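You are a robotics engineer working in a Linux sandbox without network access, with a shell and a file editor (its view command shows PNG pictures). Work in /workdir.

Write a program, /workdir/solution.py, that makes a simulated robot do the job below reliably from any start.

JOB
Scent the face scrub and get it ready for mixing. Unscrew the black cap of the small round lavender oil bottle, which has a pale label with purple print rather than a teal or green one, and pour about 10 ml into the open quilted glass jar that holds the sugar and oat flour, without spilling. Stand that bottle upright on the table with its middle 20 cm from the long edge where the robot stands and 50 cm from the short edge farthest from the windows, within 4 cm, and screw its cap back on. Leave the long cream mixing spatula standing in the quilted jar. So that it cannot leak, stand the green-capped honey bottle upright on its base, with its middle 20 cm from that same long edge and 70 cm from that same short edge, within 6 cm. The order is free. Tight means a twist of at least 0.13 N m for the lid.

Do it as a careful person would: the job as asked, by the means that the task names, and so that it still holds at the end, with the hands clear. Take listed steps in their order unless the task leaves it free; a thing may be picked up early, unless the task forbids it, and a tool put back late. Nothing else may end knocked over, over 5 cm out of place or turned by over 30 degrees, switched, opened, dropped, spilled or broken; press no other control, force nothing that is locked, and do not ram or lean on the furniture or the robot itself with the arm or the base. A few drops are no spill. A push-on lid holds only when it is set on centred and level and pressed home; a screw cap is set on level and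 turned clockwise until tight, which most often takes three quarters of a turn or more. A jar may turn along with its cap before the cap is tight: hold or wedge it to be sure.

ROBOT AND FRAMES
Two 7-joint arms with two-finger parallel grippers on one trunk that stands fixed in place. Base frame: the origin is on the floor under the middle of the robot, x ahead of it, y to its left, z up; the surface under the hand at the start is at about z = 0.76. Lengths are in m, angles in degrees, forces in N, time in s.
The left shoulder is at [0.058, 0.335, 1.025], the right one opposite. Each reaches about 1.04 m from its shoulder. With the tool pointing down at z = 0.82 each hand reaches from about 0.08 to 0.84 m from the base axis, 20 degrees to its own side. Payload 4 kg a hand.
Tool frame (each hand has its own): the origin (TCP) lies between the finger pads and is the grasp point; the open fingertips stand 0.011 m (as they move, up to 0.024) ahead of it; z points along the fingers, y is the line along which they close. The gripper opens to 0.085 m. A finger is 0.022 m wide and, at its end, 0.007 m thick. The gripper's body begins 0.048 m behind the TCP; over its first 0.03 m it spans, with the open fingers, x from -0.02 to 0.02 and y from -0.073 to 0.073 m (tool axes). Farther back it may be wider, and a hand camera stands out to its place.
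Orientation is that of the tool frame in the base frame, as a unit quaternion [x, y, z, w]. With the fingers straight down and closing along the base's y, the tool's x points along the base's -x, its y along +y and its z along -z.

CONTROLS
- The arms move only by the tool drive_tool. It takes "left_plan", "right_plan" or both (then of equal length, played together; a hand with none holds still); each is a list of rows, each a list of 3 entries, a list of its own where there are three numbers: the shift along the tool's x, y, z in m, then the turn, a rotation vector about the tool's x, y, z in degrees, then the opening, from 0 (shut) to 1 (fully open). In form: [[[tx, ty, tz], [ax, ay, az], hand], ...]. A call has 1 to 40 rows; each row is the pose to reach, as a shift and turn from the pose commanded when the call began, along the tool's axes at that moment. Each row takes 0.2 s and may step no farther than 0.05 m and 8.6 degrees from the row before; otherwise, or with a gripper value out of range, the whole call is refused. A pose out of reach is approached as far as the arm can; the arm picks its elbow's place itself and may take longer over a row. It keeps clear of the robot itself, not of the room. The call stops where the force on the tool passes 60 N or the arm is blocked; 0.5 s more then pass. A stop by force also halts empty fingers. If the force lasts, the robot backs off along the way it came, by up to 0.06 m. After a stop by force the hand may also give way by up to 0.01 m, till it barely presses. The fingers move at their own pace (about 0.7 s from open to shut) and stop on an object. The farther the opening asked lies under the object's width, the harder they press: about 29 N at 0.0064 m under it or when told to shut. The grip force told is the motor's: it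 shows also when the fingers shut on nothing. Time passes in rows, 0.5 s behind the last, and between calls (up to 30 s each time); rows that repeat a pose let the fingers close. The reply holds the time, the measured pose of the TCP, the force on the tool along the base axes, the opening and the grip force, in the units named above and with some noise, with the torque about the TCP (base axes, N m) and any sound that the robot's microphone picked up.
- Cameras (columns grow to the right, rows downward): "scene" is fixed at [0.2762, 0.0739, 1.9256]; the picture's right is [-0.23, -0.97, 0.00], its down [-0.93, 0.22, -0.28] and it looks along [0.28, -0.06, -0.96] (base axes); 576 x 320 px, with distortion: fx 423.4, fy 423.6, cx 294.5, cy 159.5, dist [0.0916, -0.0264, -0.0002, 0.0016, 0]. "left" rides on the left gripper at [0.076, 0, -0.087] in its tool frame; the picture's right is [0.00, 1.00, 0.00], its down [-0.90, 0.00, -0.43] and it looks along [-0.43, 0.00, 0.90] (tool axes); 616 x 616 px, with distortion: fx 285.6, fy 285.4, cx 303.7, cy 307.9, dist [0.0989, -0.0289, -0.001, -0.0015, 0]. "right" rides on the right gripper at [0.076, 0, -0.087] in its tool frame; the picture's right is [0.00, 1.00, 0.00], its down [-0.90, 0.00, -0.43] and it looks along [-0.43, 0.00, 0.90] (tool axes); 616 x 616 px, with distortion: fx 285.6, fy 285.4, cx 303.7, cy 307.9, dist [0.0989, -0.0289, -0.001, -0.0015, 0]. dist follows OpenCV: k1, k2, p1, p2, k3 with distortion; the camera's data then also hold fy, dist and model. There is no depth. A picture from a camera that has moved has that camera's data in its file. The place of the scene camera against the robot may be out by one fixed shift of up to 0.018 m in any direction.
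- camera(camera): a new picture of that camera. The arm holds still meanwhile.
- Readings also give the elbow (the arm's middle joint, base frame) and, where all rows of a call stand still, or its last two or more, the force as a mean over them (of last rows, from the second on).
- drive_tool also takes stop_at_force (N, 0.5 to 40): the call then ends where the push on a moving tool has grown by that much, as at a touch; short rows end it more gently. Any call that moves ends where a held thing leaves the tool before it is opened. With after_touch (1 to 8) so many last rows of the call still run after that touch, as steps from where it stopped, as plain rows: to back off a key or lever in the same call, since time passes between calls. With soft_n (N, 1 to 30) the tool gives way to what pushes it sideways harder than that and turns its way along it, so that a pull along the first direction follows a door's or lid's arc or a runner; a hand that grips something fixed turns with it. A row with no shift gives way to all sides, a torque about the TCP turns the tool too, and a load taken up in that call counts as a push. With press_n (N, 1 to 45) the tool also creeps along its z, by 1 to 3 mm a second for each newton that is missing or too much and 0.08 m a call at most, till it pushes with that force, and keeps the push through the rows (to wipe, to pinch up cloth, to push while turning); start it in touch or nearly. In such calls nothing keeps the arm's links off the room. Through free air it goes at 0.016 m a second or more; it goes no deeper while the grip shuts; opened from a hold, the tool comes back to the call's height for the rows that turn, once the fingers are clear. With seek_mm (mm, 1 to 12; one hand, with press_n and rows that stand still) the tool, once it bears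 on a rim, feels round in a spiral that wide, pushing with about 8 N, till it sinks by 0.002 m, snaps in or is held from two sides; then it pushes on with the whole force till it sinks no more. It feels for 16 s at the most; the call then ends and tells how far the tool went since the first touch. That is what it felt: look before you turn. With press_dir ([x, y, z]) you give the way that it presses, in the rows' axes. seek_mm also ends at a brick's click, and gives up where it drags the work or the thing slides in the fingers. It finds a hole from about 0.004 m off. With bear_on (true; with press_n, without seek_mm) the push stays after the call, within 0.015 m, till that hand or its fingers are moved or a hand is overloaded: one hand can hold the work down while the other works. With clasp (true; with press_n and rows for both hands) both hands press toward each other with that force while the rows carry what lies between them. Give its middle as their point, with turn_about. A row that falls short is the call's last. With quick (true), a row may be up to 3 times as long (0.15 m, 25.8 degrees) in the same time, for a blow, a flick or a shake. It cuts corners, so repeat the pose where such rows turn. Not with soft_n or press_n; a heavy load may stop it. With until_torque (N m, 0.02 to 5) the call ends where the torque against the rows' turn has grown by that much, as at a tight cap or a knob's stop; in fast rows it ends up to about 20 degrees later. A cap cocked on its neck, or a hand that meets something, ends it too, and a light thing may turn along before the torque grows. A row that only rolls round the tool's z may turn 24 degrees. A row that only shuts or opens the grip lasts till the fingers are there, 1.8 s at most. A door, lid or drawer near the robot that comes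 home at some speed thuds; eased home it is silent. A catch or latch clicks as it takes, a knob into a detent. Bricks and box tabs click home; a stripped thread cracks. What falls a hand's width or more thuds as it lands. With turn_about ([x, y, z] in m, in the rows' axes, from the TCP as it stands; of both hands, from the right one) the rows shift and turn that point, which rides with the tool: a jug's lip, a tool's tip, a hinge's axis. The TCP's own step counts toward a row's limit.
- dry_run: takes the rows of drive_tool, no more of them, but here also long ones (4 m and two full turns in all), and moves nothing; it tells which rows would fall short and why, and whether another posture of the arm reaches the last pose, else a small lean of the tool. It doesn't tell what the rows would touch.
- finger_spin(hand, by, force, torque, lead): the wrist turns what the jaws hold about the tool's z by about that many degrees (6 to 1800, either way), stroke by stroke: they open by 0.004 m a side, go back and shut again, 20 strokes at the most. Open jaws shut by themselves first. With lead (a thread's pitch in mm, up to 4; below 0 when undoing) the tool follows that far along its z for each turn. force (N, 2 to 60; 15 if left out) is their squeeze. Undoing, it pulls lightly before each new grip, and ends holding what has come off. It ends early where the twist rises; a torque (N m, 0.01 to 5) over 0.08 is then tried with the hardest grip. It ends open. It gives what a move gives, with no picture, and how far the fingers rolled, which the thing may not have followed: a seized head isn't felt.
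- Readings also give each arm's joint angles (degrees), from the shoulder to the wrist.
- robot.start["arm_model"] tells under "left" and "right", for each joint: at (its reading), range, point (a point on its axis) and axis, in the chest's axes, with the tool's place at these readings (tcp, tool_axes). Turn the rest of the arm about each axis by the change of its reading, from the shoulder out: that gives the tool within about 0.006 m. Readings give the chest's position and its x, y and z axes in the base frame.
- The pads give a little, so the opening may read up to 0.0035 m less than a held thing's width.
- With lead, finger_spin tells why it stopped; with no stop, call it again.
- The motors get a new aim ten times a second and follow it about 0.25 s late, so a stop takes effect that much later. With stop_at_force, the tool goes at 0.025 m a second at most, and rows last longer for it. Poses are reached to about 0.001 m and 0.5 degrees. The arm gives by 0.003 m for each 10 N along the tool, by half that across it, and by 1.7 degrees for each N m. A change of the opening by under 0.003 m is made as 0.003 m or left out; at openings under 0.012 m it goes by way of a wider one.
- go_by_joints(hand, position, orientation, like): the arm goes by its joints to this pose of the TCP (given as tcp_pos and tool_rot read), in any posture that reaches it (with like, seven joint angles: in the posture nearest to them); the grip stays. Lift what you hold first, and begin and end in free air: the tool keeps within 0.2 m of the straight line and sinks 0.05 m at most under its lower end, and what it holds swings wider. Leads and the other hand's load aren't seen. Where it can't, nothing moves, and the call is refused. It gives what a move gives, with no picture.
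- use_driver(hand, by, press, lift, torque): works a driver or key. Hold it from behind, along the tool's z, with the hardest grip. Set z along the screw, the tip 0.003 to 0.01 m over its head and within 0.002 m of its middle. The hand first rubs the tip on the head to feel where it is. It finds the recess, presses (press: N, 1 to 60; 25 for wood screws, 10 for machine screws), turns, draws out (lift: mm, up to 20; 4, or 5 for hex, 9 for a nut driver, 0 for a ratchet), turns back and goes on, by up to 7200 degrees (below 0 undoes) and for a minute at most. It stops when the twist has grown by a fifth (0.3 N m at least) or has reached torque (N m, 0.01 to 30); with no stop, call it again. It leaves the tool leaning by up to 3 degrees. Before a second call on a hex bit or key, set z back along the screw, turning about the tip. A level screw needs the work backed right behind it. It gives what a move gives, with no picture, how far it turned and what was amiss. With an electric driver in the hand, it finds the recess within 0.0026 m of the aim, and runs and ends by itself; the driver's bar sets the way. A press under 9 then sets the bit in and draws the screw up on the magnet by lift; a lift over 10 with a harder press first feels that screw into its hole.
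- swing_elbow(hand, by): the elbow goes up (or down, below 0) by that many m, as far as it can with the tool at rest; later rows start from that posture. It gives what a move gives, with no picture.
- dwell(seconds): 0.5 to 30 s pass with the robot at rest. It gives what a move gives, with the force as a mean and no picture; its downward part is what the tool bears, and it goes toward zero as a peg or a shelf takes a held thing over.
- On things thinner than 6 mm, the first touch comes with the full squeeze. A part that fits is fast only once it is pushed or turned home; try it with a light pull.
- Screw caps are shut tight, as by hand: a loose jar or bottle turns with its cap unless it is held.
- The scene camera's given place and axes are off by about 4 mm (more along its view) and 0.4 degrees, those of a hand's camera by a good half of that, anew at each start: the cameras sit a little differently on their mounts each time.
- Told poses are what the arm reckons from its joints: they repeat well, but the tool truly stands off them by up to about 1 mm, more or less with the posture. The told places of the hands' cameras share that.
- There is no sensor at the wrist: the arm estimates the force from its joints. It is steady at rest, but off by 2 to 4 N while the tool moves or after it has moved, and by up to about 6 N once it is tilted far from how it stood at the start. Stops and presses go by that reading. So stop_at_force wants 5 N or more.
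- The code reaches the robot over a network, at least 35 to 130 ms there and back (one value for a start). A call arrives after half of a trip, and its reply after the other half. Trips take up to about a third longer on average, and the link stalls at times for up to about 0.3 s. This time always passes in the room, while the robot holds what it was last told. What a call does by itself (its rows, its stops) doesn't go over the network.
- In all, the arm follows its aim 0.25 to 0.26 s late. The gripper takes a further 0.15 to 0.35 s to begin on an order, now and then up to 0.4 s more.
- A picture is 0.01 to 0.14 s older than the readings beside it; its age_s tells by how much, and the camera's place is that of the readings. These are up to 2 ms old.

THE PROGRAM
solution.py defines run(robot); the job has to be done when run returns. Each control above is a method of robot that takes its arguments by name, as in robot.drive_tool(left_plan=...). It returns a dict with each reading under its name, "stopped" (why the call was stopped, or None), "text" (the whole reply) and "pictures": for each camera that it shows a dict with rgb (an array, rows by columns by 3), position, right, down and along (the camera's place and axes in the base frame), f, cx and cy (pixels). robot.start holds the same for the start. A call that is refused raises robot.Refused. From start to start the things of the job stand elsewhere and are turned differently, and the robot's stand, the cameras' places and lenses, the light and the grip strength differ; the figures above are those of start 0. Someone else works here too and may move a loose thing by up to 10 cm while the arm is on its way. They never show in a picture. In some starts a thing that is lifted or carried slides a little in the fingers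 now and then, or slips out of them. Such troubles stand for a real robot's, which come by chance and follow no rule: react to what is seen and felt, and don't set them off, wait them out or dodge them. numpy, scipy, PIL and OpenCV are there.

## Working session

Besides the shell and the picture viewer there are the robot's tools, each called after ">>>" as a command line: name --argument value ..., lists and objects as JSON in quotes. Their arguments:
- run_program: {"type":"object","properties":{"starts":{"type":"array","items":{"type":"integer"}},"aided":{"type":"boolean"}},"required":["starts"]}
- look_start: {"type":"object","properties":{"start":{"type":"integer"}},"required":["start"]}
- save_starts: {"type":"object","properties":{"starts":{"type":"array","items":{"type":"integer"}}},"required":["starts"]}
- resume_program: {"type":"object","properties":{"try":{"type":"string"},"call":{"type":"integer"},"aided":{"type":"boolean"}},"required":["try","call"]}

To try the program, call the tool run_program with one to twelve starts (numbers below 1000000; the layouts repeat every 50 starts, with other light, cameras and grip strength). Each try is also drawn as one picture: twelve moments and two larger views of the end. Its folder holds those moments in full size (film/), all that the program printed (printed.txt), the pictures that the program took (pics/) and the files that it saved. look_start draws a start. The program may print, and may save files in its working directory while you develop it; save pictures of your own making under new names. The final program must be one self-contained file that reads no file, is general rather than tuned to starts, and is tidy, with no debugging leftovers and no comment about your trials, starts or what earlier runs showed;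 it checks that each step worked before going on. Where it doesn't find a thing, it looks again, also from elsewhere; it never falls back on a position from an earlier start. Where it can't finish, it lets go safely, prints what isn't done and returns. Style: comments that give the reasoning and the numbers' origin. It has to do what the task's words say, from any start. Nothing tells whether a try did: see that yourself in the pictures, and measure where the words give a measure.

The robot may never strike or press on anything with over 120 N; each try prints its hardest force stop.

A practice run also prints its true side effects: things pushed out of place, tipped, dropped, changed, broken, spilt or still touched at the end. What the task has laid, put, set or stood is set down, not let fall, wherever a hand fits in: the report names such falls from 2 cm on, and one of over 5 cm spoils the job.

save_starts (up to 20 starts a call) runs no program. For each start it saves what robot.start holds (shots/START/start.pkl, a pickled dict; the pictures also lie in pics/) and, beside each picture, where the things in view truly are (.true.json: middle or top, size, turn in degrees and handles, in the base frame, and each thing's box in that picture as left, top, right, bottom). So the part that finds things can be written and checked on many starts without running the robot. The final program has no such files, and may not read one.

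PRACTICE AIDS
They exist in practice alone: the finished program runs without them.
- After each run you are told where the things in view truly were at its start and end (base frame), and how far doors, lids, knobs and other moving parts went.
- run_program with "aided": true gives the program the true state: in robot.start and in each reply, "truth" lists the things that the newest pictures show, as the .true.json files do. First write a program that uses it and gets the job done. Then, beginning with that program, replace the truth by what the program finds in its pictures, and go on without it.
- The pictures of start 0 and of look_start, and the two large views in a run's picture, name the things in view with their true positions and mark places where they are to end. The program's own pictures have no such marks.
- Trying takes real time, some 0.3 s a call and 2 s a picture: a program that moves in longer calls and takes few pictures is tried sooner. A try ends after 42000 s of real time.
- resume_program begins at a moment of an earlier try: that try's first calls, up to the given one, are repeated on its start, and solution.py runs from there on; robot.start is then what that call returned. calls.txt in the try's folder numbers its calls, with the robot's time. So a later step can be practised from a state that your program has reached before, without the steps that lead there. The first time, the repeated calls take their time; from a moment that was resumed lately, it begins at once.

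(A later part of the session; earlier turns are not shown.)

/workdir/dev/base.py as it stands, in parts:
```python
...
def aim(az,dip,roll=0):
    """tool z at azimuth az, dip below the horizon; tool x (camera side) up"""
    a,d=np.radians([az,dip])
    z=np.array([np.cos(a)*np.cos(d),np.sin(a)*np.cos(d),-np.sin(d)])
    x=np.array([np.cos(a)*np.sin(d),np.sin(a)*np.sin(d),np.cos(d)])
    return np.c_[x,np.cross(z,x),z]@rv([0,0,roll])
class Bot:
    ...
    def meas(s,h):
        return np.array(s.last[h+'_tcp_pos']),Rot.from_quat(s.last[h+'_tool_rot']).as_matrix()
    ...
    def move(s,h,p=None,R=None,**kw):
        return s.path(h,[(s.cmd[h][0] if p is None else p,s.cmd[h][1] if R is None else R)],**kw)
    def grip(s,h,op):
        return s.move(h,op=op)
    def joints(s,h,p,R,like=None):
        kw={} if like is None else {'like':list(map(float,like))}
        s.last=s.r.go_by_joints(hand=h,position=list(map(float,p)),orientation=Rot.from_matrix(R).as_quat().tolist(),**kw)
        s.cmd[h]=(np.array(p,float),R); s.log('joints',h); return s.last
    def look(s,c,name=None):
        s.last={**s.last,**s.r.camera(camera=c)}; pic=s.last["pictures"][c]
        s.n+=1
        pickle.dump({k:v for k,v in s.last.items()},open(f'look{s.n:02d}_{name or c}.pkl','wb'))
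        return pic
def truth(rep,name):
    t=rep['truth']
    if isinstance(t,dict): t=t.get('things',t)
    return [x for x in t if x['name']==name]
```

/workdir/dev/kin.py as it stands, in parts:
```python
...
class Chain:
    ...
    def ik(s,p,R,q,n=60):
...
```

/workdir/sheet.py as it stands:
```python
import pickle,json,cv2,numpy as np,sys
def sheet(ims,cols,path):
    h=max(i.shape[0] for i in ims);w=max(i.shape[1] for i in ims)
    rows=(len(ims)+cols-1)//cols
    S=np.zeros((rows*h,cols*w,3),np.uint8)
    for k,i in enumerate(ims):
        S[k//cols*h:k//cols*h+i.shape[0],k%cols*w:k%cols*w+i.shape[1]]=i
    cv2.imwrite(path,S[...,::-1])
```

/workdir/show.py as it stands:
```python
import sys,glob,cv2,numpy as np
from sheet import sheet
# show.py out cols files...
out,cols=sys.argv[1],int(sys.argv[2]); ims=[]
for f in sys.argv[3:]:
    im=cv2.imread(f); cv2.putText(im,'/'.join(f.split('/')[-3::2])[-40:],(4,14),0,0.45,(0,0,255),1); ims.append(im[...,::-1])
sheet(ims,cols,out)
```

```bash
cd /workdir; grep -v "^0\]\]" runs/006_start2/printed.txt | cut -c1-220 | head -60; P=runs/006_start2/pics; ls $P/*.png | wc -l; python3 show.py v/a.png 4 $(ls $P/*.png | grep -v 000_ | tail -22 | head -12);  python3 show.py v/b.png 4 $(ls $P/*.png | grep -v 000_ | tail -10); ls $P
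```

```text
move left t 70.3 p [0.5198 0.1003 1.0496] err [-0.0002 -0.0003  0.0012] 0.0 F [1.3, -0.1, -1.0] T [0.05, 0.16, -0.2] w 0.0232 30.8 q [54.3, 34.0, 53.0, 69.7, -26.8, 88.0, -175.8] None []
move left t 75.5 p [0.5502 0.2994 1.0812] err [ 0.0002 -0.0006  0.0012] 0.3 F [1.5, -1.1, -2.1] T [0.26, 0.17, 0.01] w 0.0232 30.8 q [13.5, 25.1, 17.1, 68.3, -7.3, 87.6, 2.2] None []
move right t 77.2 p [0.5498 0.     0.9302] err [-0.0002  0.      0.0002] 0.2 F [-1.1, -1.7, -2.6] T [0.13, -0.07, 0.08] w 0.0308 31.2 q [25.6, 46.6, -16.5, 135.4, -10.2, -77.8, 11.9] None []
move right t 79.3 p [ 0.7915 -0.0557  0.9117] err [ 0.0008 -0.0006  0.0001] 0.1 F [-0.1, -1.9, -2.5] T [-0.29, 0.02, 0.1] w 0.0308 30.9 q [18.2, 54.8, -8.8, 98.5, -13.1, -49.8, 13.5] None []
move left t 82.0 p [0.7629 0.0059 0.9318] err [0.0029 0.0059 0.0018] 0.6 F [0.5, 9.5, 1.6] T [-0.53, 0.29, -0.61] w 0.0232 30.4 q [-11.1, 59.9, -50.2, 92.4, -10.2, -19.2, 54.9] None []
move right t 84.8 p [ 0.8397 -0.0582  0.8724] err [-0.001  -0.0031  0.0008] 0.6 F [-5.8, -4.4, -0.9] T [-0.03, 0.11, 0.46] w 0.0308 30.9 q [6.2, 65.9, -26.2, 87.6, -10.2, -49.0, -13.6] None []
move right t 86.0 p [ 0.8403 -0.0548  0.8681] err [-0.0011 -0.0033 -0.0033] 0.7 F [-5.5, -6.7, -3.9] T [-0.01, -0.27, 0.73] w 0.0308 30.9 q [5.3, 67.1, -28.3, 87.1, -10.1, -49.4, -17.0] None []
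50 0]]
   TRUTH {'name': 'lavender oil bottle', 'centre': [0.851, -0.065, 0.879], 'size': [0.032, 0.032, 0.08], 'yaw': -111.0, 'tilt': 50, 'foot_top_z': [0.836, 0.922]}
   TRUTH {'name': 'quilted glass jar', 'centre': [0.879, -0.104, 0.811], 'size': [0.066, 0.066, 0.101], 'yaw': 78.0, 'tilt': 0, 'foot_top_z': [0.76, 0.861]}
move right t 88.7 p [ 0.8437 -0.0539  0.8683] err [ 0.0015 -0.0056 -0.0037] 0.2 F [0.2, -5.5, -5.6] T [0.1, -0.12, 0.32] w 0.0308 31.1 q [4.7, 67.6, -30.2, 86.1, -11.7, -48.8, -19.4] None []
55 0]]
   TRUTH {'name': 'lavender oil bottle', 'centre': [0.855, -0.065, 0.878], 'size': [0.032, 0.032, 0.08], 'yaw': -116.0, 'tilt': 55, 'foot_top_z': [0.836, 0.919]}
   TRUTH {'name': 'quilted glass jar', 'centre': [0.879, -0.104, 0.811], 'size': [0.066, 0.066, 0.101], 'yaw': 78.0, 'tilt': 0, 'foot_top_z': [0.76, 0.861]}
move right t 91.7 p [ 0.8438 -0.0459  0.8728] err [ 0.0007 -0.0003 -0.0005] 0.2 F [-0.5, -1.1, -1.7] T [0.01, 0.14, 0.07] w 0.0308 31.0 q [4.6, 68.0, -32.3, 85.5, -13.0, -49.0, -22.0] None []
60 0]]
   TRUTH {'name': 'lavender oil bottle', 'centre': [0.854, -0.059, 0.881], 'size': [0.032, 0.032, 0.08], 'yaw': -121.0, 'tilt': 60, 'foot_top_z': [0.842, 0.92]}
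   TRUTH {'name': 'quilted glass jar', 'centre': [0.879, -0.104, 0.811], 'size': [0.066, 0.066, 0.101], 'yaw': 78.0, 'tilt': 0, 'foot_top_z': [0.76, 0.861]}
move right t 94.4 p [ 0.8436 -0.0442  0.8743] err [-0.0006 -0.0008 -0.0007] 0.1 F [-0.6, -1.4, -2.5] T [-0.04, -0.03, 0.29] w 0.0308 30.7 q [3.8, 68.5, -34.3, 85.3, -13.6, -49.1, -24.9] None []
65 0]]
   TRUTH {'name': 'lavender oil bottle', 'centre': [0.854, -0.058, 0.881], 'size': [0.032, 0.032, 0.08], 'yaw': -126.0, 'tilt': 65, 'foot_top_z': [0.844, 0.918]}
   TRUTH {'name': 'quilted glass jar', 'centre': [0.879, -0.104, 0.811], 'size': [0.066, 0.066, 0.101], 'yaw': 78.0, 'tilt': 0, 'foot_top_z': [0.76, 0.861]}
move right t 97.1 p [ 0.8448 -0.0432  0.876 ] err [ 0.0002 -0.0005  0.0002] 0.2 F [-0.8, -0.8, -3.1] T [-0.09, -0.07, 0.16] w 0.0308 30.9 q [3.3, 68.8, -35.2, 85.1, -13.3, -49.1, -26.2] None []
67 0]]
   TRUTH {'name': 'lavender oil bottle', 'centre': [0.855, -0.057, 0.882], 'size': [0.032, 0.032, 0.08], 'yaw': -128.0, 'tilt': 67, 'foot_top_z': [0.846, 0.918]}
   TRUTH {'name': 'quilted glass jar', 'centre': [0.879, -0.104, 0.811], 'size': [0.066, 0.066, 0.101], 'yaw': 78.0, 'tilt': 0, 'foot_top_z': [0.76, 0.861]}
move right t 99.7 p [ 0.8457 -0.0427  0.8764] err [ 0.0006 -0.0007 -0.0003] 0.4 F [-0.7, -0.1, -2.7] T [-0.12, -0.01, -0.04] w 0.0308 31.0 q [3.2, 69.1, -36.0, 84.8, -13.9, -49.6, -27.4] None []
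69 0]]
   TRUTH {'name': 'lavender oil bottle', 'centre': [0.856, -0.057, 0.882], 'size': [0.032, 0.032, 0.08], 'yaw': -131.0, 'tilt': 69, 'foot_top_z': [0.847, 0.917]}
   TRUTH {'name': 'quilted glass jar', 'centre': [0.879, -0.104, 0.811], 'size': [0.066, 0.066, 0.101], 'yaw': 78.0, 'tilt': 0, 'foot_top_z': [0.76, 0.861]}
move right t 102.3 p [ 0.8452 -0.0417  0.8778] err [-0.0004 -0.0003  0.0002] 0.4 F [-0.7, -1.1, -2.9] T [-0.04, -0.02, 0.08] w 0.0308 31.1 q [3.0, 69.0, -36.7, 84.8, -14.7, -49.1, -28.1] None []
71 0]]
   TRUTH {'name': 'lavender oil bottle', 'centre': [0.856, -0.056, 0.883], 'size': [0.032, 0.032, 0.08], 'yaw': -134.0, 'tilt': 71, 'foot_top_z': [0.849, 0.917]}
   TRUTH {'name': 'quilted glass jar', 'centre': [0.879, -0.104, 0.811], 'size': [0.066, 0.066, 0.101], 'yaw': 78.0, 'tilt': 0, 'foot_top_z': [0.76, 0.861]}
move right t 104.9 p [ 0.8462 -0.0414  0.8784] err [ 0.0001 -0.0006 -0.0001] 0.2 F [-0.9, -1.1, -2.9] T [-0.1, -0.03, 0.1] w 0.0308 30.8 q [2.6, 69.4, -37.6, 84.5, -14.5, -49.3, -29.5] None []
73 0]]
   TRUTH {'name': 'lavender oil bottle', 'centre': [0.856, -0.056, 0.883], 'size': [0.032, 0.032, 0.08], 'yaw': -137.0, 'tilt': 73, 'foot_top_z': [0.85, 0.916]}
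   TRUTH {'name': 'quilted glass jar', 'centre': [0.879, -0.104, 0.811], 'size': [0.066, 0.066, 0.101], 'yaw': 78.0, 'tilt': 0, 'foot_top_z': [0.76, 0.861]}
move right t 107.5 p [ 0.8464 -0.0409  0.879 ] err [-0.0002 -0.0005 -0.0005] 0.2 F [-0.9, -1.3, -2.2] T [-0.12, -0.01, 0.15] w 0.0308 30.2 q [2.3, 69.7, -38.5, 84.4, -14.5, -49.4, -30.7] None []
75 0]]
   TRUTH {'name': 'lavender oil bottle', 'centre': [0.857, -0.056, 0.883], 'size': [0.032, 0.032, 0.08], 'yaw': -140.0, 'tilt': 75, 'foot_top_z': [0.851, 0.915]}
   TRUTH {'name': 'quilted glass jar', 'centre': [0.879, -0.104, 0.811], 'size': [0.066, 0.066, 0.101], 'yaw': 78.0, 'tilt': 0, 'foot_top_z': [0.76, 0.861]}
move right t 110.1 p [ 0.8466 -0.0403  0.8802] err [-0.0005 -0.0003 -0.0003] 0.3 F [0.1, -1.4, -2.9] T [-0.06, -0.04, 0.09] w 0.0308 30.5 q [1.9, 70.0, -39.4, 84.4, -14.4, -49.7, -32.1] None []
77 0]]
   TRUTH {'name': 'lavender oil bottle', 'centre': [0.857, -0.056, 0.883], 'size': [0.032, 0.032, 0.08], 'yaw': -143.0, 'tilt': 77, 'foot_top_z': [0.853, 0.914]}
   TRUTH {'name': 'quilted glass jar', 'centre': [0.879, -0.104, 0.811], 'size': [0.066, 0.066, 0.101], 'yaw': 78.0, 'tilt': 0, 'foot_top_z': [0.76, 0.861]}
move right t 112.9 p [ 0.8475 -0.0402  0.8811] err [-0.0002 -0.0005 -0.0004] 0.2 F [0.0, -2.3, -3.5] T [0.01, -0.08, 0.3] w 0.0308 31.1 q [1.4, 70.2, -40.2, 84.2, -14.4, -49.2, -33.2] None []
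79 0]]
   TRUTH {'name': 'lavender oil bottle', 'centre': [0.857, -0.056, 0.883], 'size': [0.032, 0.032, 0.08], 'yaw': -146.0, 'tilt': 79, 'foot_top_z': [0.854, 0.913]}
   TRUTH {'name': 'quilted glass jar', 'centre': [0.879, -0.104, 0.811], 'size': [0.066, 0.066, 0.101], 'yaw': 78.0, 'tilt': 0, 'foot_top_z': [0.76, 0.861]}
move right t 115.5 p [ 0.8481 -0.0399  0.8818] err [-0.0002 -0.0004 -0.0007] 0.4 F [-1.2, -2.6, -5.9] T [0.04, -0.29, 0.3] w 0.0308 30.5 q [1.1, 70.7, -41.0, 84.2, -13.9, -49.8, -34.7] None []
81 0.0, 1.0]]
   TRUTH {'name': 'lavender oil bottle', 'centre': [0.858, -0.055, 0.884], 'size': [0.032, 0.032, 0.08], 'yaw': -149.0, 'tilt': 81, 'foot_top_z': [0.856, 0.912]}
   TRUTH {'name': 'quilted glass jar', 'centre': [0.879, -0.104, 0.811], 'size': [0.066, 0.066, 0.101], 'yaw': 78.0, 'tilt': 0, 'foot_top_z': [0.76, 0.861]}
move right t 118.3 p [ 0.8483 -0.0396  0.8828] err [-0.0005 -0.0003 -0.0008] 0.7 F [-2.1, -1.5, -6.1] T [-0.18, -0.29, 0.25] w 0.0308 30.6 q [0.4, 71.5, -42.7, 84.1, -13.7, -50.5, -34.8] None []
83 0]]
   TRUTH {'name': 'lavender oil bottle', 'centre': [0.858, -0.055, 0.884], 'size': [0.032, 0.032, 0.08], 'yaw': -152.0, 'tilt': 83, 'foot_top_z': [0.857, 0.911]}
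   TRUTH {'name': 'quilted glass jar', 'centre': [0.879, -0.104, 0.811], 'size': [0.066, 0.066, 0.101], 'yaw': 78.0, 'tilt': 0, 'foot_top_z': [0.76, 0.861]}
move right t 120.9 p [ 0.8487 -0.0396  0.8831] err [-0.0007 -0.0003 -0.0016] 1.0 F [-2.4, -1.3, -7.2] T [-0.24, -0.33, 0.38] w 0.0308 30.8 q [0.1, 71.8, -43.4, 84.0, -13.6, -50.7, -35.9] None []
85 0]]
24
026_right.json
026_right.png
029_right.json
029_right.png
033_right.json
033_right.png
035_right.json
035_right.png
040_right.json
040_right.png
044_right.json
044_right.png
047_right.json
047_right.png
051_right.json
051_right.png
052_left.json
052_left.png
055_right.json
055_right.png
059_right.json
059_right.png
062_right.json
062_right.png
066_right.json
066_right.png
067_left.json
067_left.png
070_right.json
070_right.png
073_right.json
073_right.png
074_left.json
074_left.png
078_right.json
078_right.png
081_right.json
081_right.png
082_left.json
082_left.png
086_right.json
086_right.png
089_right.json
089_right.png
092_right.json
092_right.png
095_right.json
095_right.png
```

View /workdir/v/a.png

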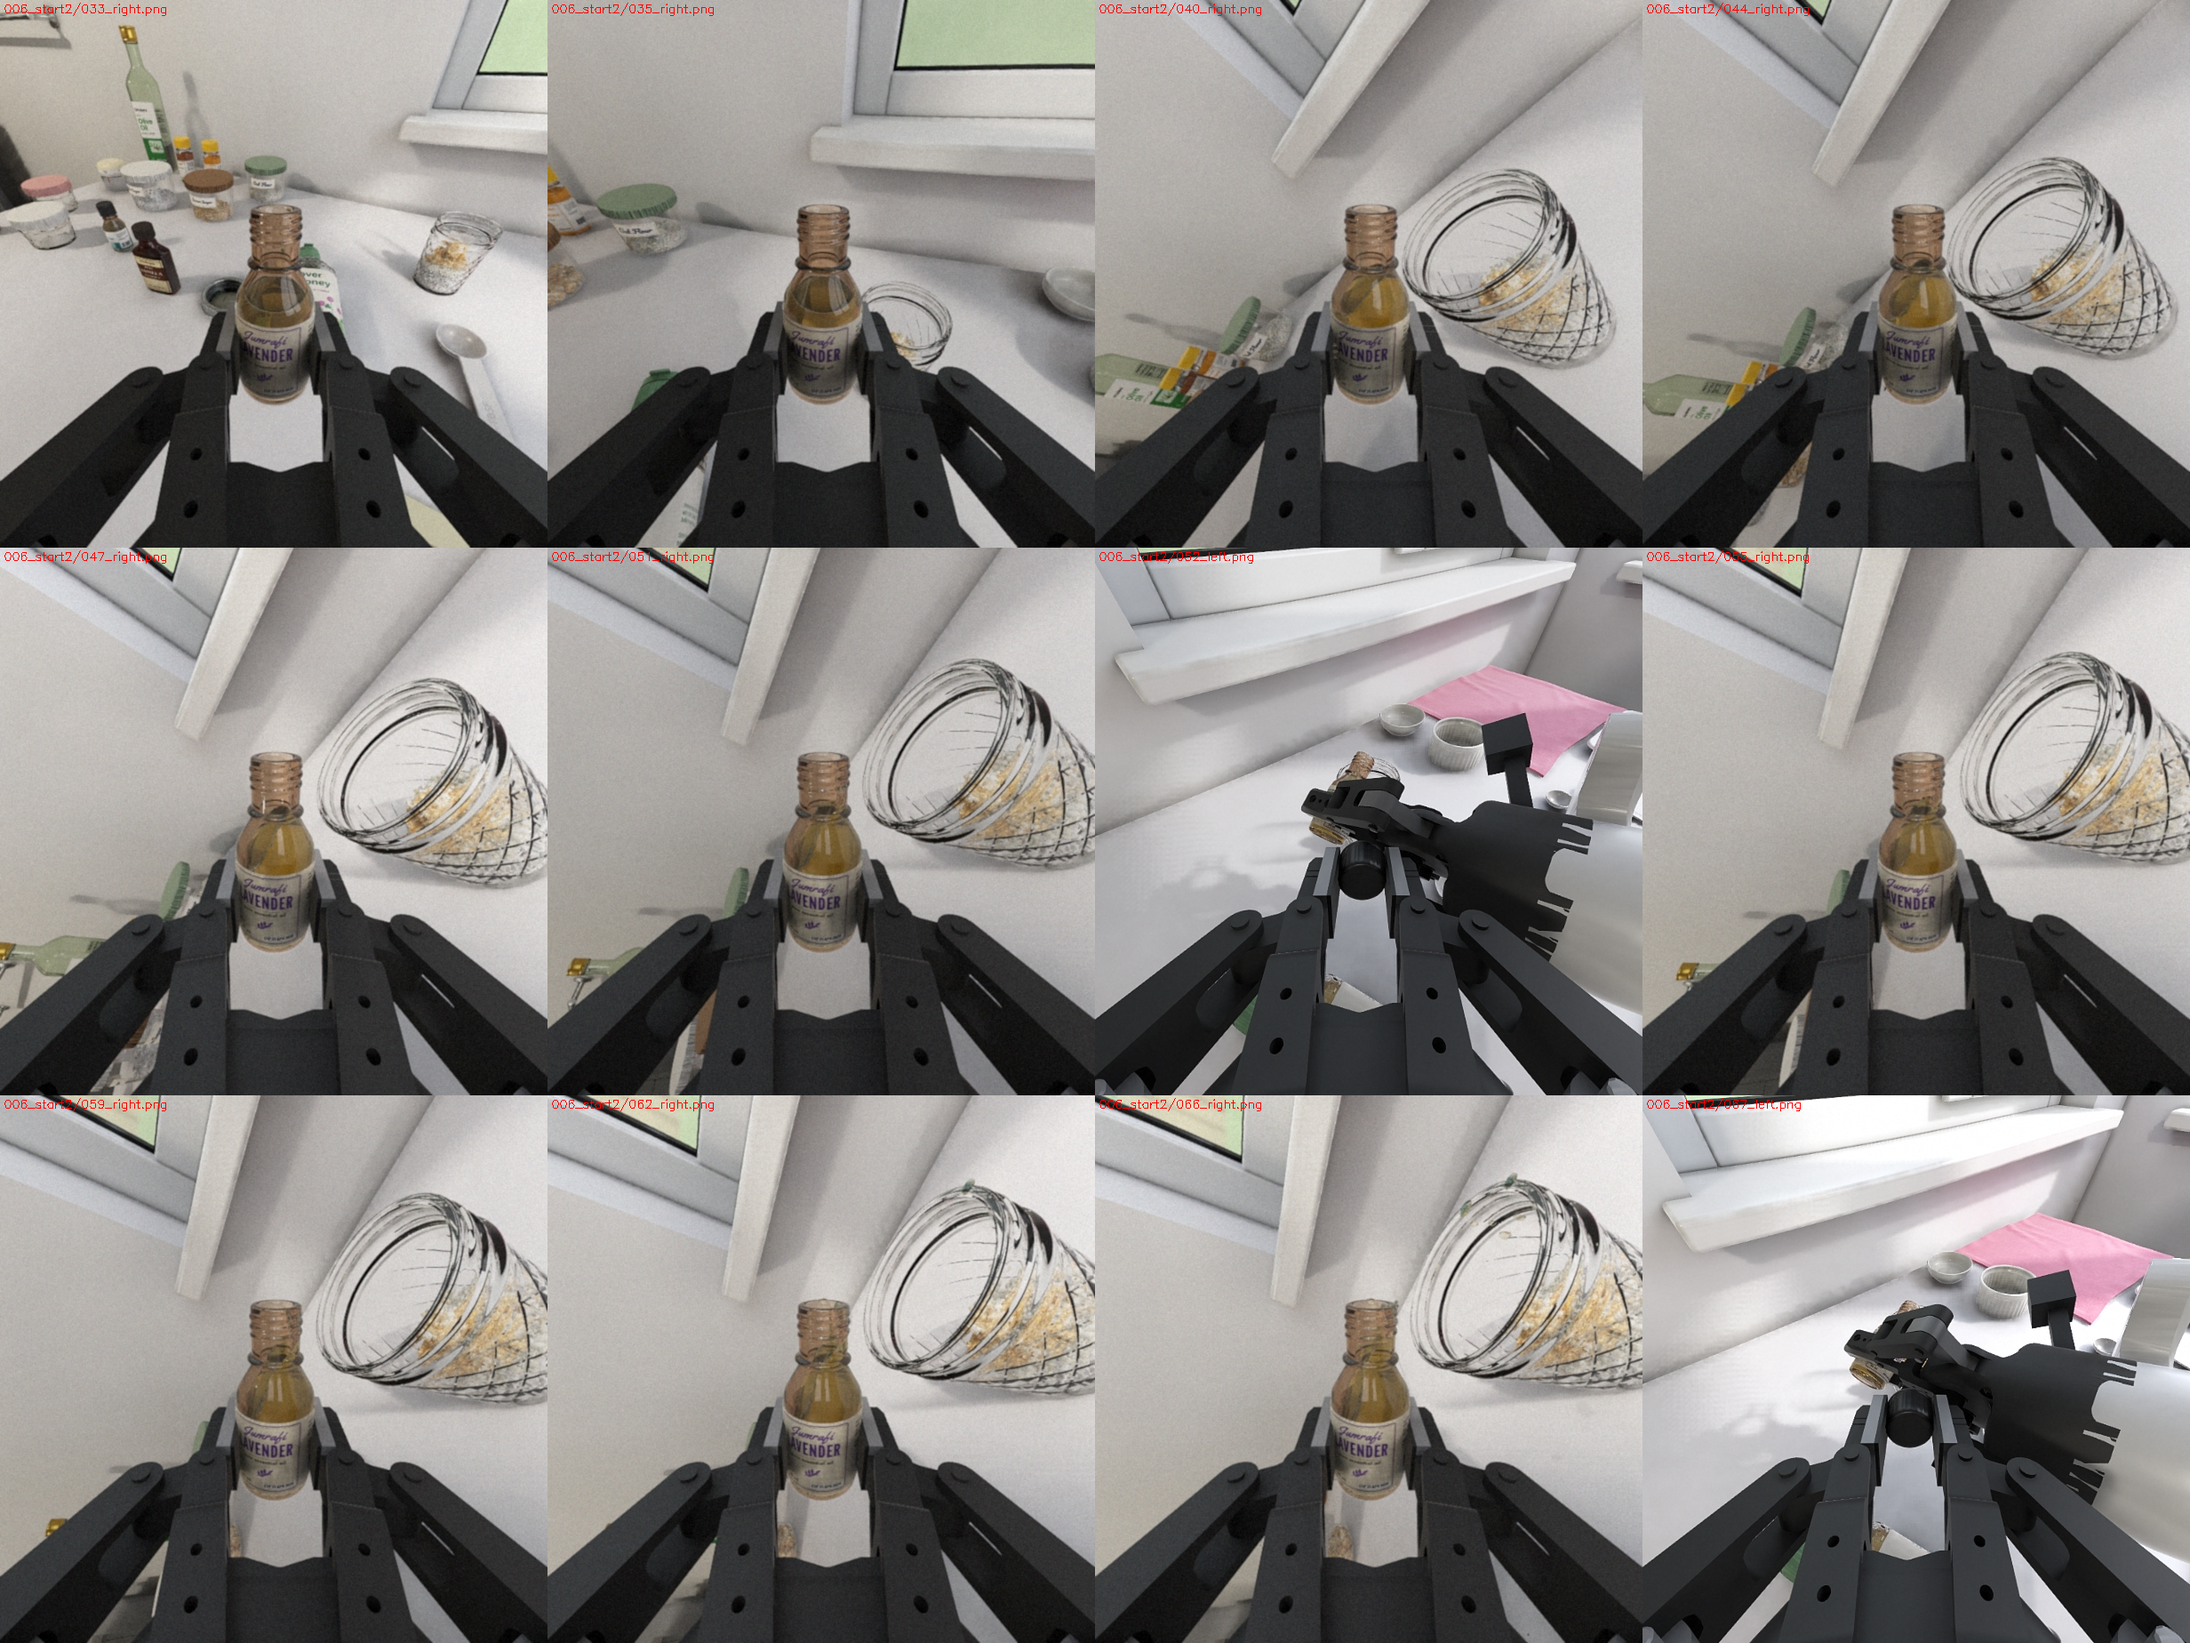

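```bash
cd /workdir; cat > crop.py <<'E'
import sys,cv2,numpy as np
from sheet import sheet
out,cols=sys.argv[1],int(sys.argv[2]); x0,y0,x1,y1=map(int,sys.argv[3].split(',')); z=float(sys.argv[4]); ims=[]
for f in sys.argv[5:]:
    im=cv2.resize(cv2.imread(f)[y0:y1,x0:x1],None,fx=z,fy=z,interpolation=cv2.INTER_CUBIC); cv2.putText(im,'/'.join(f.split('/')[-3::2])[-40:],(4,14),0,0.45,(0,0,255),1); ims.append(im[...,::-1])
sheet(ims,cols,out)
E
P=runs/006_start2/pics; python3 crop.py v/a.png 3 250,70,616,400 1.7 $P/0{62,66,70,73,78,81,86,89,95}_right.png
```

```text
(no output)
```

View /workdir/v/a.png

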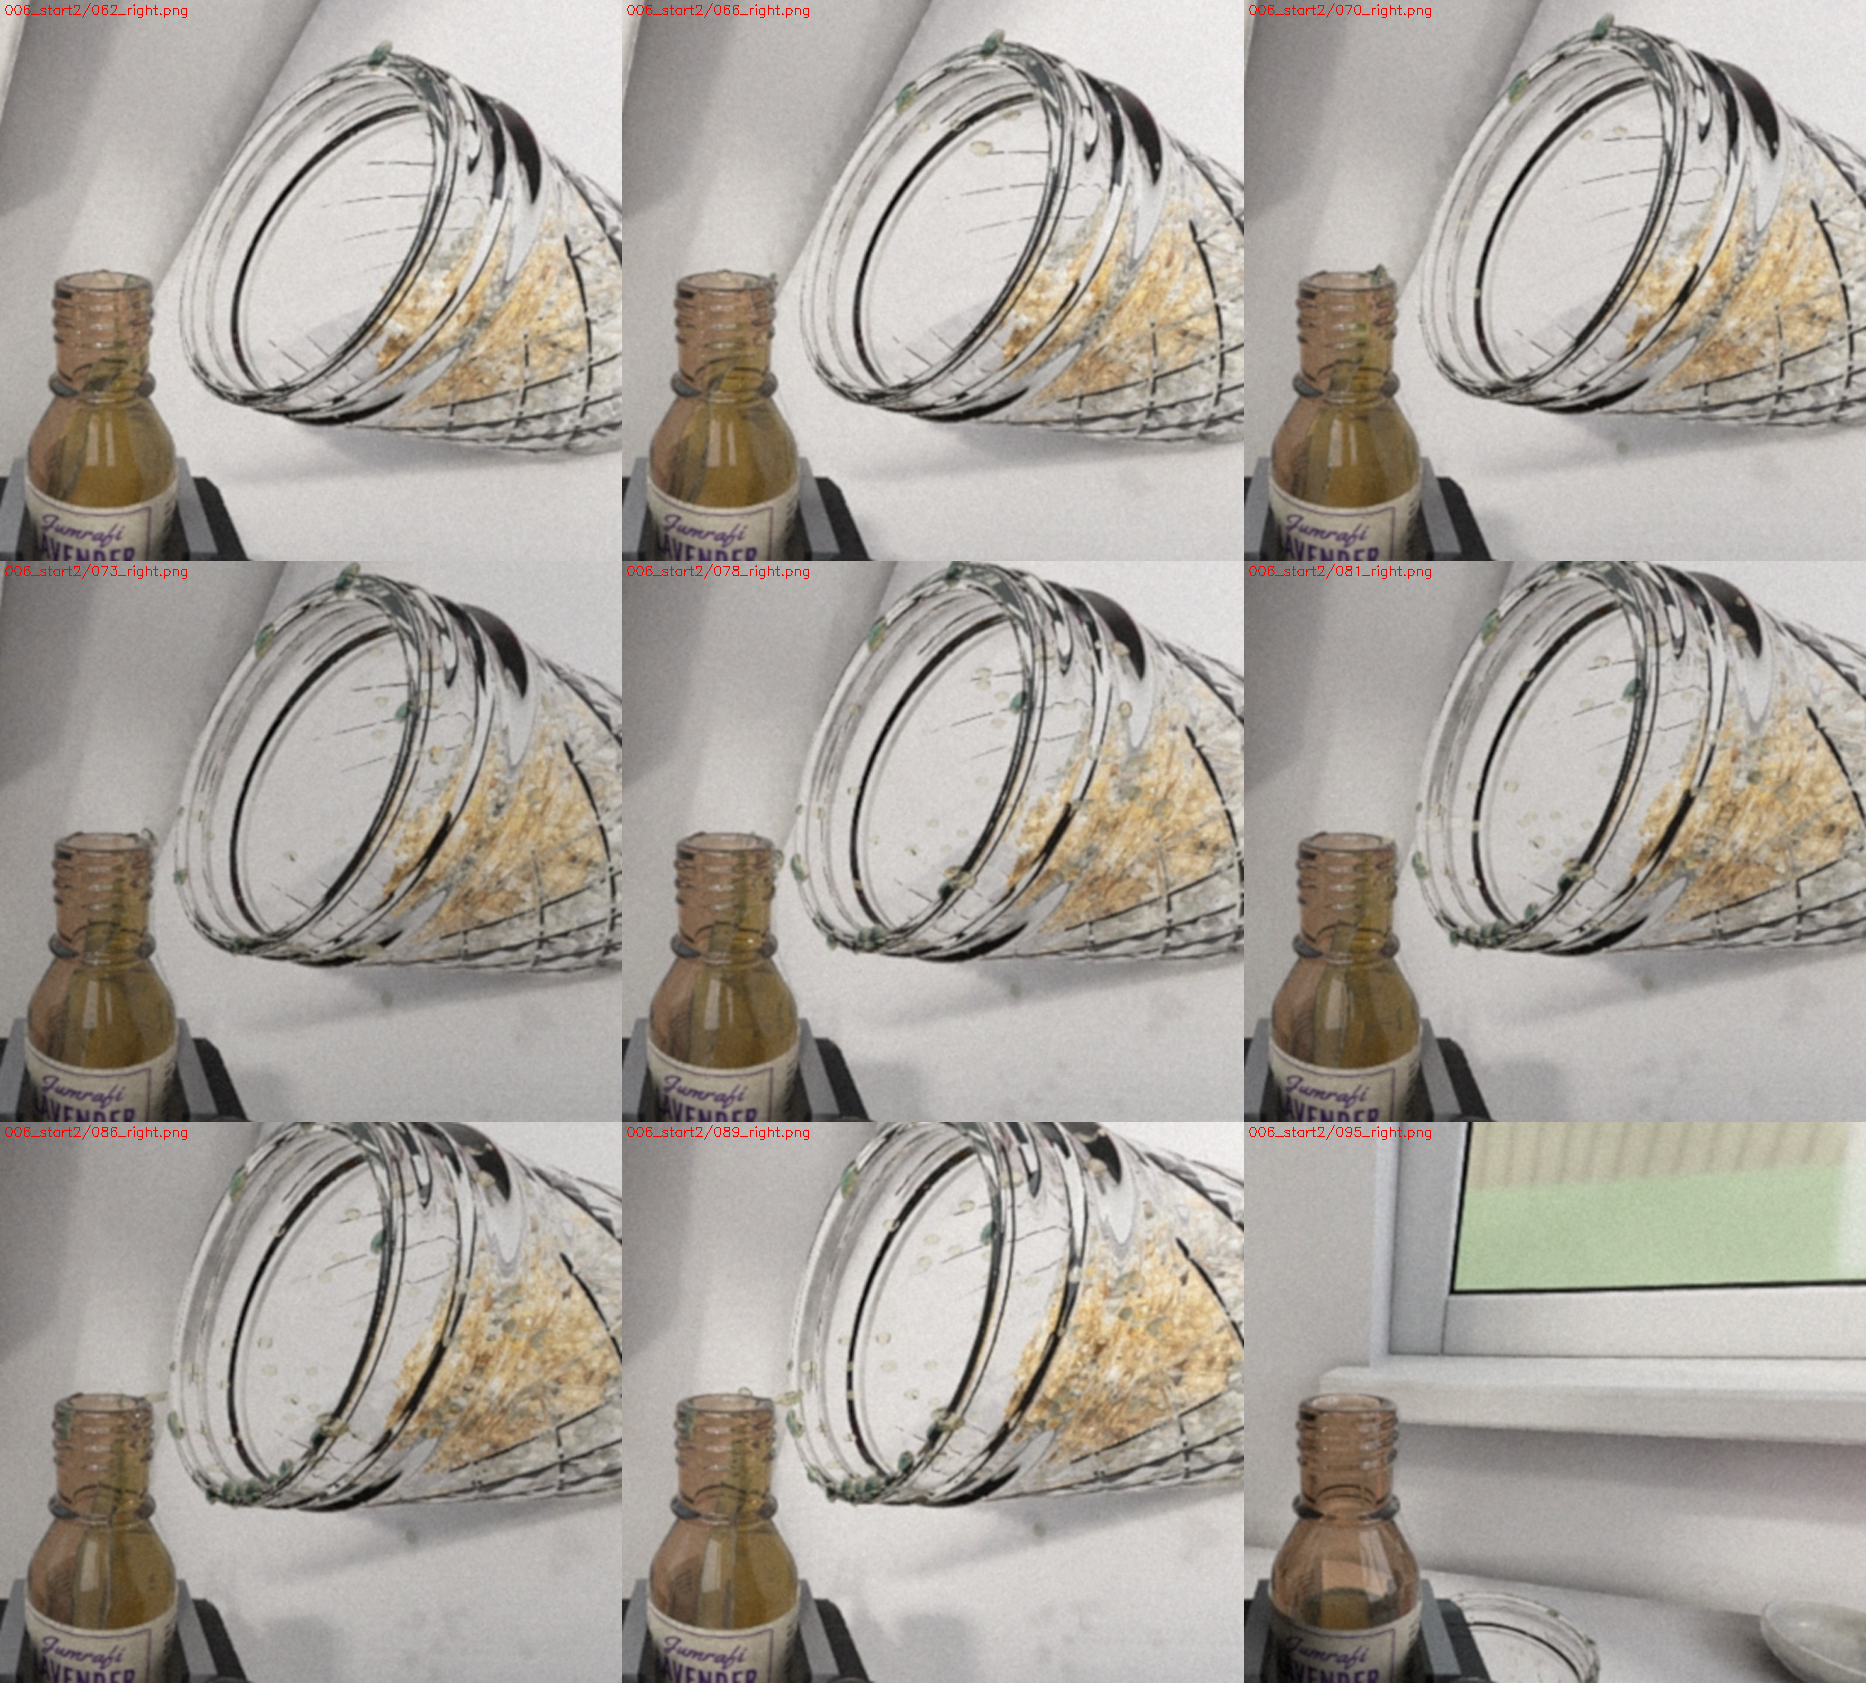

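```bash
cd /workdir; cat > dev/e4.py <<'E'
def run(robot):
    b=Bot(robot); K={h:Chain(robot.start,h) for h in('left','right')}
    def J(h,p,R):
        q,e=K[h].ik(np.array(p),R,[0,20,0,100,0,30 if R[2,2]<-0.5 else -40,0]); print(q,e)
        b.joints(h,p,R,q)
    b.move('right',[0.45,-0.3,1.1])
    J('right',[0.6,-0.45,1.0],aim(0,80)); b.look('right')
    for t in b.last['truth']: print(t)
    sc=[t for t in b.last['truth'] if 'scale' in t['name']]
    c=np.array(sc[0]['centre']) if sc else np.array([0.7,-0.58,0.77])
    b.move('right',[c[0]-0.01,c[1],0.83],aim(-90,90),op=0)
    b.move('right',[c[0]-0.01,c[1],0.79],stop_at_force=6,step=0.004); b.look('right')
    robot.dwell(seconds=2); b.look('right')
    b.move('right',[c[0]-0.01,c[1],0.9]); b.look('right')
E
cat dev/base.py dev/kin.py dev/e4.py > solution.py
```

```text
(no output)
```

>>> run_program --starts '[2]' --aided true

```text
start 2: the program ran to its end; ended at 21 s after 10 calls; force stops 0; side effects: none; picture: runs/007_start2/film.png
truly, at the start (base frame, m): lavender oil bottle middle [0.735, 0.315, 0.8], turned -80.0 degrees; quilted glass jar middle [0.872, -0.099, 0.811], turned 82.0 degrees; mixing spatula middle [0.585, -0.169, 0.762], turned 95.0 degrees; honey bottle middle [0.716, 0.041, 0.788], turned -66.0 degrees; large measuring spoon middle [0.715, -0.142, 0.769], turned 20.0 degrees; lid middle [0.615, 0.625, 0.834], turned -70.0 degrees
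truly, at the end (base frame, m): lavender oil bottle middle [0.735, 0.315, 0.8], turned -80.0 degrees; quilted glass jar middle [0.872, -0.099, 0.811], turned 82.0 degrees; mixing spatula middle [0.585, -0.169, 0.762], turned 95.0 degrees; honey bottle middle [0.716, 0.041, 0.788], turned -66.0 degrees; kitchen scale middle [0.675, -0.575, 0.769], turned -90.0 degrees; kitchen scale tare button middle [0.589, -0.63, 0.779], slid to -0.0 (shut 0.0, open 0.002); small measuring spoon middle [0.691, -0.399, 0.765], turned -2.0 degrees; medium measuring spoon middle [0.709, -0.35, 0.766], turned 7.0 degrees; face cloth middle [0.944, -0.544, 0.763], its own corners [[0.789, -0.386, 0.763], [0.786, -0.688, 0.763], [1.09, -0.696, 0.763], [1.092, -0.394, 0.763]], 100% lying open; ramekin middle [0.915, -0.33, 0.783], turned -90.0 degrees; lid middle [0.615, 0.625, 0.834], turned -70.0 degrees
truly, parts that move: kitchen scale tare button slides from 0 (shut) to 2 (open) mm: -0 at the start, -0 to -0 on the way, -0 at the end
]], 'moves': 'slides', 'axis': [0.0, 0.0, -1.0], 'now': -0.0, 'shut_open': [0.0, 0.002]}
{'name': 'ramekin', 'centre': [0.915, -0.33, 0.783], 'size': [0.09, 0.088, 0.046], 'yaw': -90.0, 'tilt': 0, 'foot_top_z': [0.76, 0.806]}
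{'name': 'large measuring spoon', 'centre': [0.715, -0.142, 0.769], 'size': [0.134, 0.046, 0.018], 'yaw': 20.0, 'tilt': 0, 'foot_top_z': [0.76, 0.777]}
{'name': 'face cloth', 'centre': [0.944, -0.544, 0.763], 'corners': [[1.09, -0.696, 0.763], [1.092, -0.394, 0.763], [0.789, -0.386, 0.763], [0.786, -0.688, 0.763]], 'top_z': 0.765, 'own_corners': [[0.789, -0.386, 0.763], [0.786, -0.688, 0.763], [1.09, -0.696, 0.763], [1.092, -0.394, 0.763]], 'lies_open': 1.0}
{'name': 'lid', 'centre': [0.615, 0.625, 0.834], 'size': [0.024, 0.024, 0.018], 'yaw': -70.0, 'tilt': 0, 'foot_top_z': [0.825, 0.843]}
move right t 14.3 p [ 0.6663 -0.5737  0.8289] err [ 0.0013  0.0013 -0.0011] 0.3 F [-0.1, 0.2, -0.2] T [0.04, 0.0, 0.05] w 0.0 16.1 q [-13.6, 59.2, 22.2, 52.0, -19.7, 72.0, -58.3] None []
move right t 16.8 p [ 0.6651 -0.5744  0.8015] err [0.0001 0.0006 0.0115] 0.2 F [-0.3, 0.3, -0.8] T [0.04, -0.02, 0.03] w 0.0 17.6 q [-13.8, 60.8, 21.7, 53.8, -20.2, 68.7, -57.6] stopped in row 10 (right hand): the force on the tool changed by as much as was asked; the commanded pose now lies on the row's line, as far along as the tool got []
clock: 16.8
left_tcp_pos: [0.2769, 0.5998, 1.1275]
left_tool_rot: [0.0, 1.0, 0.0, 0.0]
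left_ft_force: [1.3, 1.0, 0.7]
left_wrist_torque: [-0.12, 0.12, -0.04]
left_gripper_width: 0.0851
left_grasp_force: 0.0
left_joint angles: [-52.5, 4.4, -1.2, 87.0, 0.1, 88.6, -128.7]
left_elbow: [0.075, 0.3591, 1.444]
right_tcp_pos: [0.6651, -0.5744, 0.8015]
right_tool_rot: [-0.707, 0.707, 0.001, -0.001]
right_ft_force: [-0.3, 0.3, -0.8]
right_wrist_torque: [0.04, -0.02, 0.03]
right_gripper_width: 0.0
right_grasp_force: 17.6
right_joint angles: [-13.8, 60.8, 21.7, 53.8, -20.2, 68.7, -57.6]
right_elbow: [0.4161, -0.4229, 1.2281]
right joints allow a turn about the tool's z of: [130.0, -260.0]
chest position: [0.0001, 0.0001, 1.0249]
chest axes: [[1.0, 0.0, 0.0], [0.0, 1.0, 0.0], [0.0, 0.0, 1.0]]
stopped in row 10 (right hand): the force on the tool changed by as much as was asked; the commanded pose now lies on the row's line, as far along as the tool got
move right t 20.6 p [ 0.6643 -0.5755  0.8995] err [-0.0007 -0.0005 -0.0005] 0.1 F [-0.3, -0.3, -0.3] T [-0.04, -0.03, 0.15] w 0.0 16.5 q [-14.4, 55.4, 22.6, 46.6, -18.6, 80.8, -59.3] None []
```

```bash
cd /workdir; cat runs/007_start2/calls.txt; cat > dev/e5.py <<'E'
def run(robot):
    r=robot.dwell(seconds=0.5); robot.start.update(r)
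    b=Bot(robot); b.op={'left':1,'right':0}
    b.move('right',[0.665,-0.575,0.83],aim(-180,90),op=0)
    b.move('right',[0.665,-0.575,0.803],step=0.005)
    b.move('right',[0.665,-0.575,0.8003],step=0.001); robot.dwell(seconds=2); b.look('right')
    b.move('right',[0.665,-0.575,0.7995],step=0.001); robot.dwell(seconds=2); b.look('right')
    b.move('right',[0.665,-0.575,0.9]); b.look('right')
E
cat dev/base.py dev/kin.py dev/e5.py > solution.py
```

```text
1 2.5 s drive_tool
2 11.1 s go_by_joints
3 11.3 s camera
4 14.3 s drive_tool
5 16.8 s drive_tool
6 16.8 s camera
7 19.4 s dwell
8 19.4 s camera
9 20.6 s drive_tool
10 20.6 s camera
```

>>> resume_program --try "007_start2" --call 9 --aided true

```text
start 2: the program ran to its end; ended at 36 s after 11 calls; force stops 0; side effects: none; picture: runs/008_start2/film.png
truly, at the start (base frame, m): lavender oil bottle middle [0.735, 0.315, 0.8], turned -80.0 degrees; quilted glass jar middle [0.872, -0.099, 0.811], turned 82.0 degrees; mixing spatula middle [0.585, -0.169, 0.762], turned 95.0 degrees; honey bottle middle [0.716, 0.041, 0.788], turned -66.0 degrees; large measuring spoon middle [0.715, -0.142, 0.769], turned 20.0 degrees; lid middle [0.615, 0.625, 0.834], turned -70.0 degrees
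truly, at the end (base frame, m): lavender oil bottle middle [0.735, 0.315, 0.8], turned -80.0 degrees; quilted glass jar middle [0.872, -0.099, 0.811], turned 82.0 degrees; mixing spatula middle [0.585, -0.169, 0.762], turned 95.0 degrees; honey bottle middle [0.716, 0.041, 0.788], turned -66.0 degrees; kitchen scale middle [0.675, -0.575, 0.769], turned -90.0 degrees; kitchen scale tare button middle [0.589, -0.63, 0.779], slid to -0.0 (shut 0.0, open 0.002); small measuring spoon middle [0.691, -0.399, 0.765], turned -2.0 degrees; medium measuring spoon middle [0.709, -0.35, 0.766], turned 7.0 degrees; face cloth middle [0.944, -0.544, 0.763], its own corners [[0.789, -0.386, 0.763], [0.786, -0.688, 0.763], [1.09, -0.696, 0.763], [1.092, -0.394, 0.763]], 100% lying open; ramekin middle [0.915, -0.33, 0.783], turned -90.0 degrees; lid middle [0.615, 0.625, 0.834], turned -70.0 degrees
truly, parts that move: kitchen scale tare button slides from 0 (shut) to 2 (open) mm: -0 at the start, -0 to -0 on the way, -0 at the end
move right t 25.4 p [ 0.6657 -0.5765  0.8316] err [ 0.0007 -0.0015  0.0016] 0.3 F [-0.2, -0.5, -0.3] T [0.13, -0.02, 0.19] w 0.0 16.1 q [-8.4, 61.1, 38.0, 52.6, -33.9, 75.2, -141.0] None []
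move right t 27.1 p [ 0.6649 -0.5755  0.8036] err [-0.0001 -0.0005  0.0006] 0.2 F [0.3, 0.0, 0.5] T [0.22, -0.05, 0.08] w 0.0 16.1 q [-8.3, 62.9, 37.3, 54.2, -34.6, 72.1, -140.4] None []
move right t 28.3 p [ 0.6654 -0.576   0.8016] err [ 0.0004 -0.001   0.0013] 0.2 F [0.6, -0.6, 0.3] T [0.22, 0.03, 0.09] w 0.0 16.1 q [-8.3, 63.0, 37.3, 54.2, -34.7, 71.9, -140.3] None []
move right t 31.8 p [ 0.6655 -0.5761  0.8016] err [ 0.0005 -0.0011  0.0021] 0.3 F [0.0, -0.5, 3.7] T [0.21, 0.01, 0.09] w 0.0 16.2 q [-8.3, 63.0, 37.3, 54.2, -34.7, 71.9, -140.3] None []
move right t 36.4 p [ 0.6654 -0.5761  0.9007] err [ 0.0004 -0.0011  0.0007] 0.2 F [-0.2, -0.1, -1.5] T [0.08, 0.01, 0.23] w 0.0 16.3 q [-9.4, 57.5, 38.7, 46.6, -32.0, 83.7, -143.3] None []
```

```bash
cd /workdir; P=runs/008_start2/pics; python3 show.py v/a.png 3 $(ls $P/*.png | tail -3)
```

```text
(no output)
```

View /workdir/v/a.png

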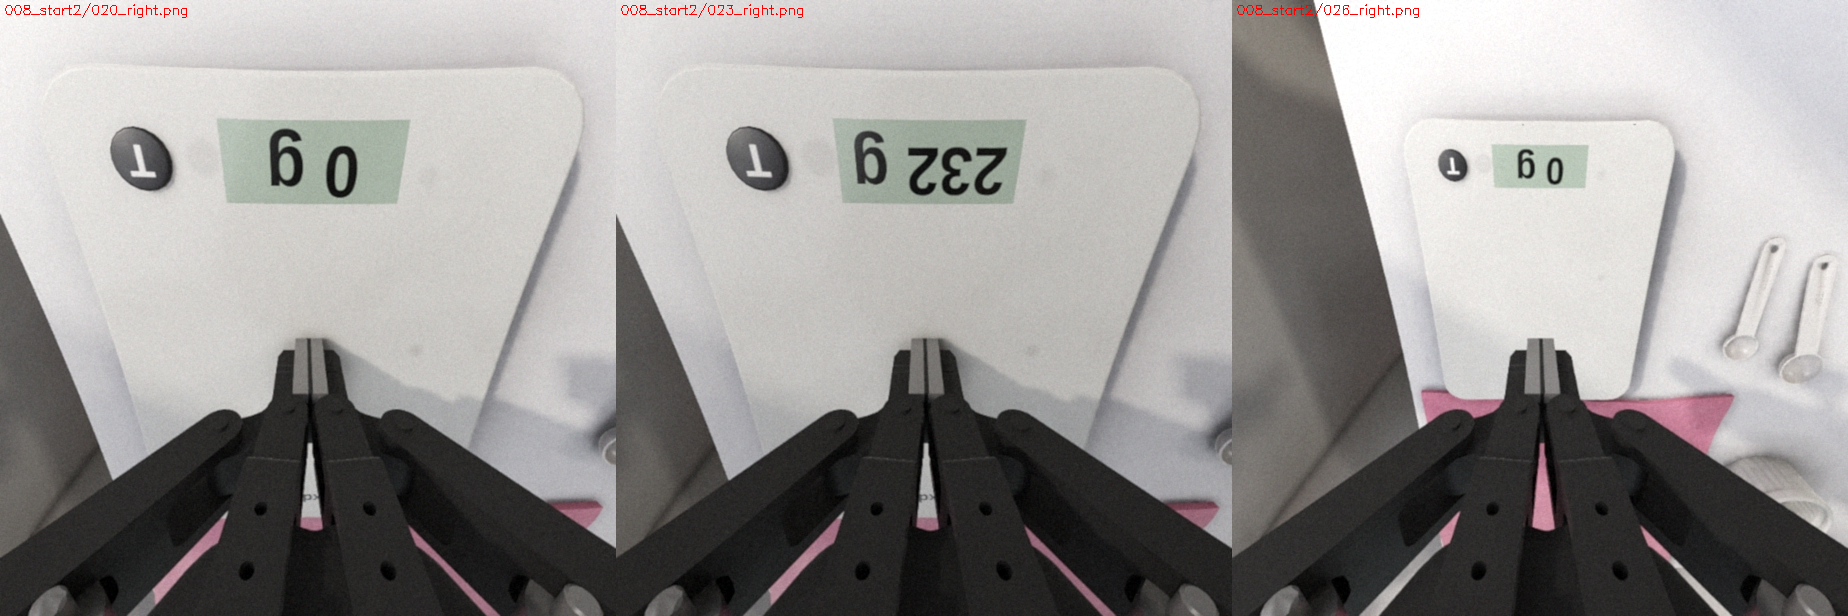

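```bash
cd /workdir; cat > dev/e6.py <<'E'
def tr(b,*names):
    for t in b.last.get('truth',[]):
        if t['name'] in names: print('   TRUTH',t)
def run(robot):
    b=Bot(robot); K={h:Chain(robot.start,h) for h in('left','right')}
    def J(h,p,R):
        q,e=K[h].ik(np.array(p),R,[0,20,0,100,0,30 if R[2,2]<-0.5 else -40,0]); print(q,e)
        b.joints(h,p,R,q)
    L=np.array(truth(robot.start,'lavender oil bottle')[0]['centre'])
    Jr=np.array(truth(robot.start,'quilted glass jar')[0]['centre'])
    Sc=L+[0.70-0.735,-0.56-0.315,0]
    b.move('right',[0.45,-0.3,1.1])
    J('right',[0.6,-0.25,1.0],aim(15,45))
    g=np.array([Jr[0],Jr[1],0.835])
    b.move('right',g+[-0.05,-0.013,0.08],aim(15,45),op=1)
    b.move('right',g,step=0.02); b.grip('right',0); b.move('right',g+[0,0,0.07],step=0.015)
    s=np.array([Sc[0],Sc[1],0.835+0.018])
    b.move('right',s+[0,0,0.05],aim(-15,45),step=0.02); b.move('right',s+[0,0,0.0005],step=0.006); b.grip('right',1)
    b.move('right',s+[-0.06,0.015,0.08]); b.move('right',s+[-0.13,0,0.12],aim(0,60)); b.look('right'); tr(b,'quilted glass jar')
    J('left',[0.5,0.3,1.05],aim(0,80))
    J('right',[0.5,-0.1,1.0],aim(70,0))
    c=np.array([L[0],L[1],0.85])
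    b.move('left',c+[0,0,0.06],aim(30,80 if L[0]>0.75 else 90),op=0.5)
    b.move('left',c,step=0.02)
    b.grip('left',0)
    b.move('left',c+[0,0,0.08],step=0.02)
    B=np.array([0.52,0.1,0.89])  # base of bottle
    b.move('left',B+[0,0,0.09],aim(70,90))
    Rh=aim(70,0); g=B+[0,0,0.016]-Rh[:,2]*0.005
    b.move('right',g-Rh[:,2]*0.12,Rh,op=0.7)
    b.move('right',g,step=0.02)
    b.grip('right',0); b.look('right'); tr(b,'lavender oil bottle')
    b.last=robot.finger_spin(hand='left',by=-720,force=30,lead=-3); print(b.last['text']); b.cmd['left']=b.meas('left'); b.op['left']=0
    b.move('left',b.cmd['left'][0]+[0,0,0.06],step=0.02); b.look('right')
    b.move('left',[0.55,0.3,1.08],aim(0,90))
    b.move('right',[0.62,-0.3,0.96],aim(10,0)); b.look('right')
    b.move('right',[0.62,-0.5,0.96],aim(-15,15)); b.look('right')
E
cat dev/base.py dev/kin.py dev/e6.py > solution.py
```

```text
(no output)
```

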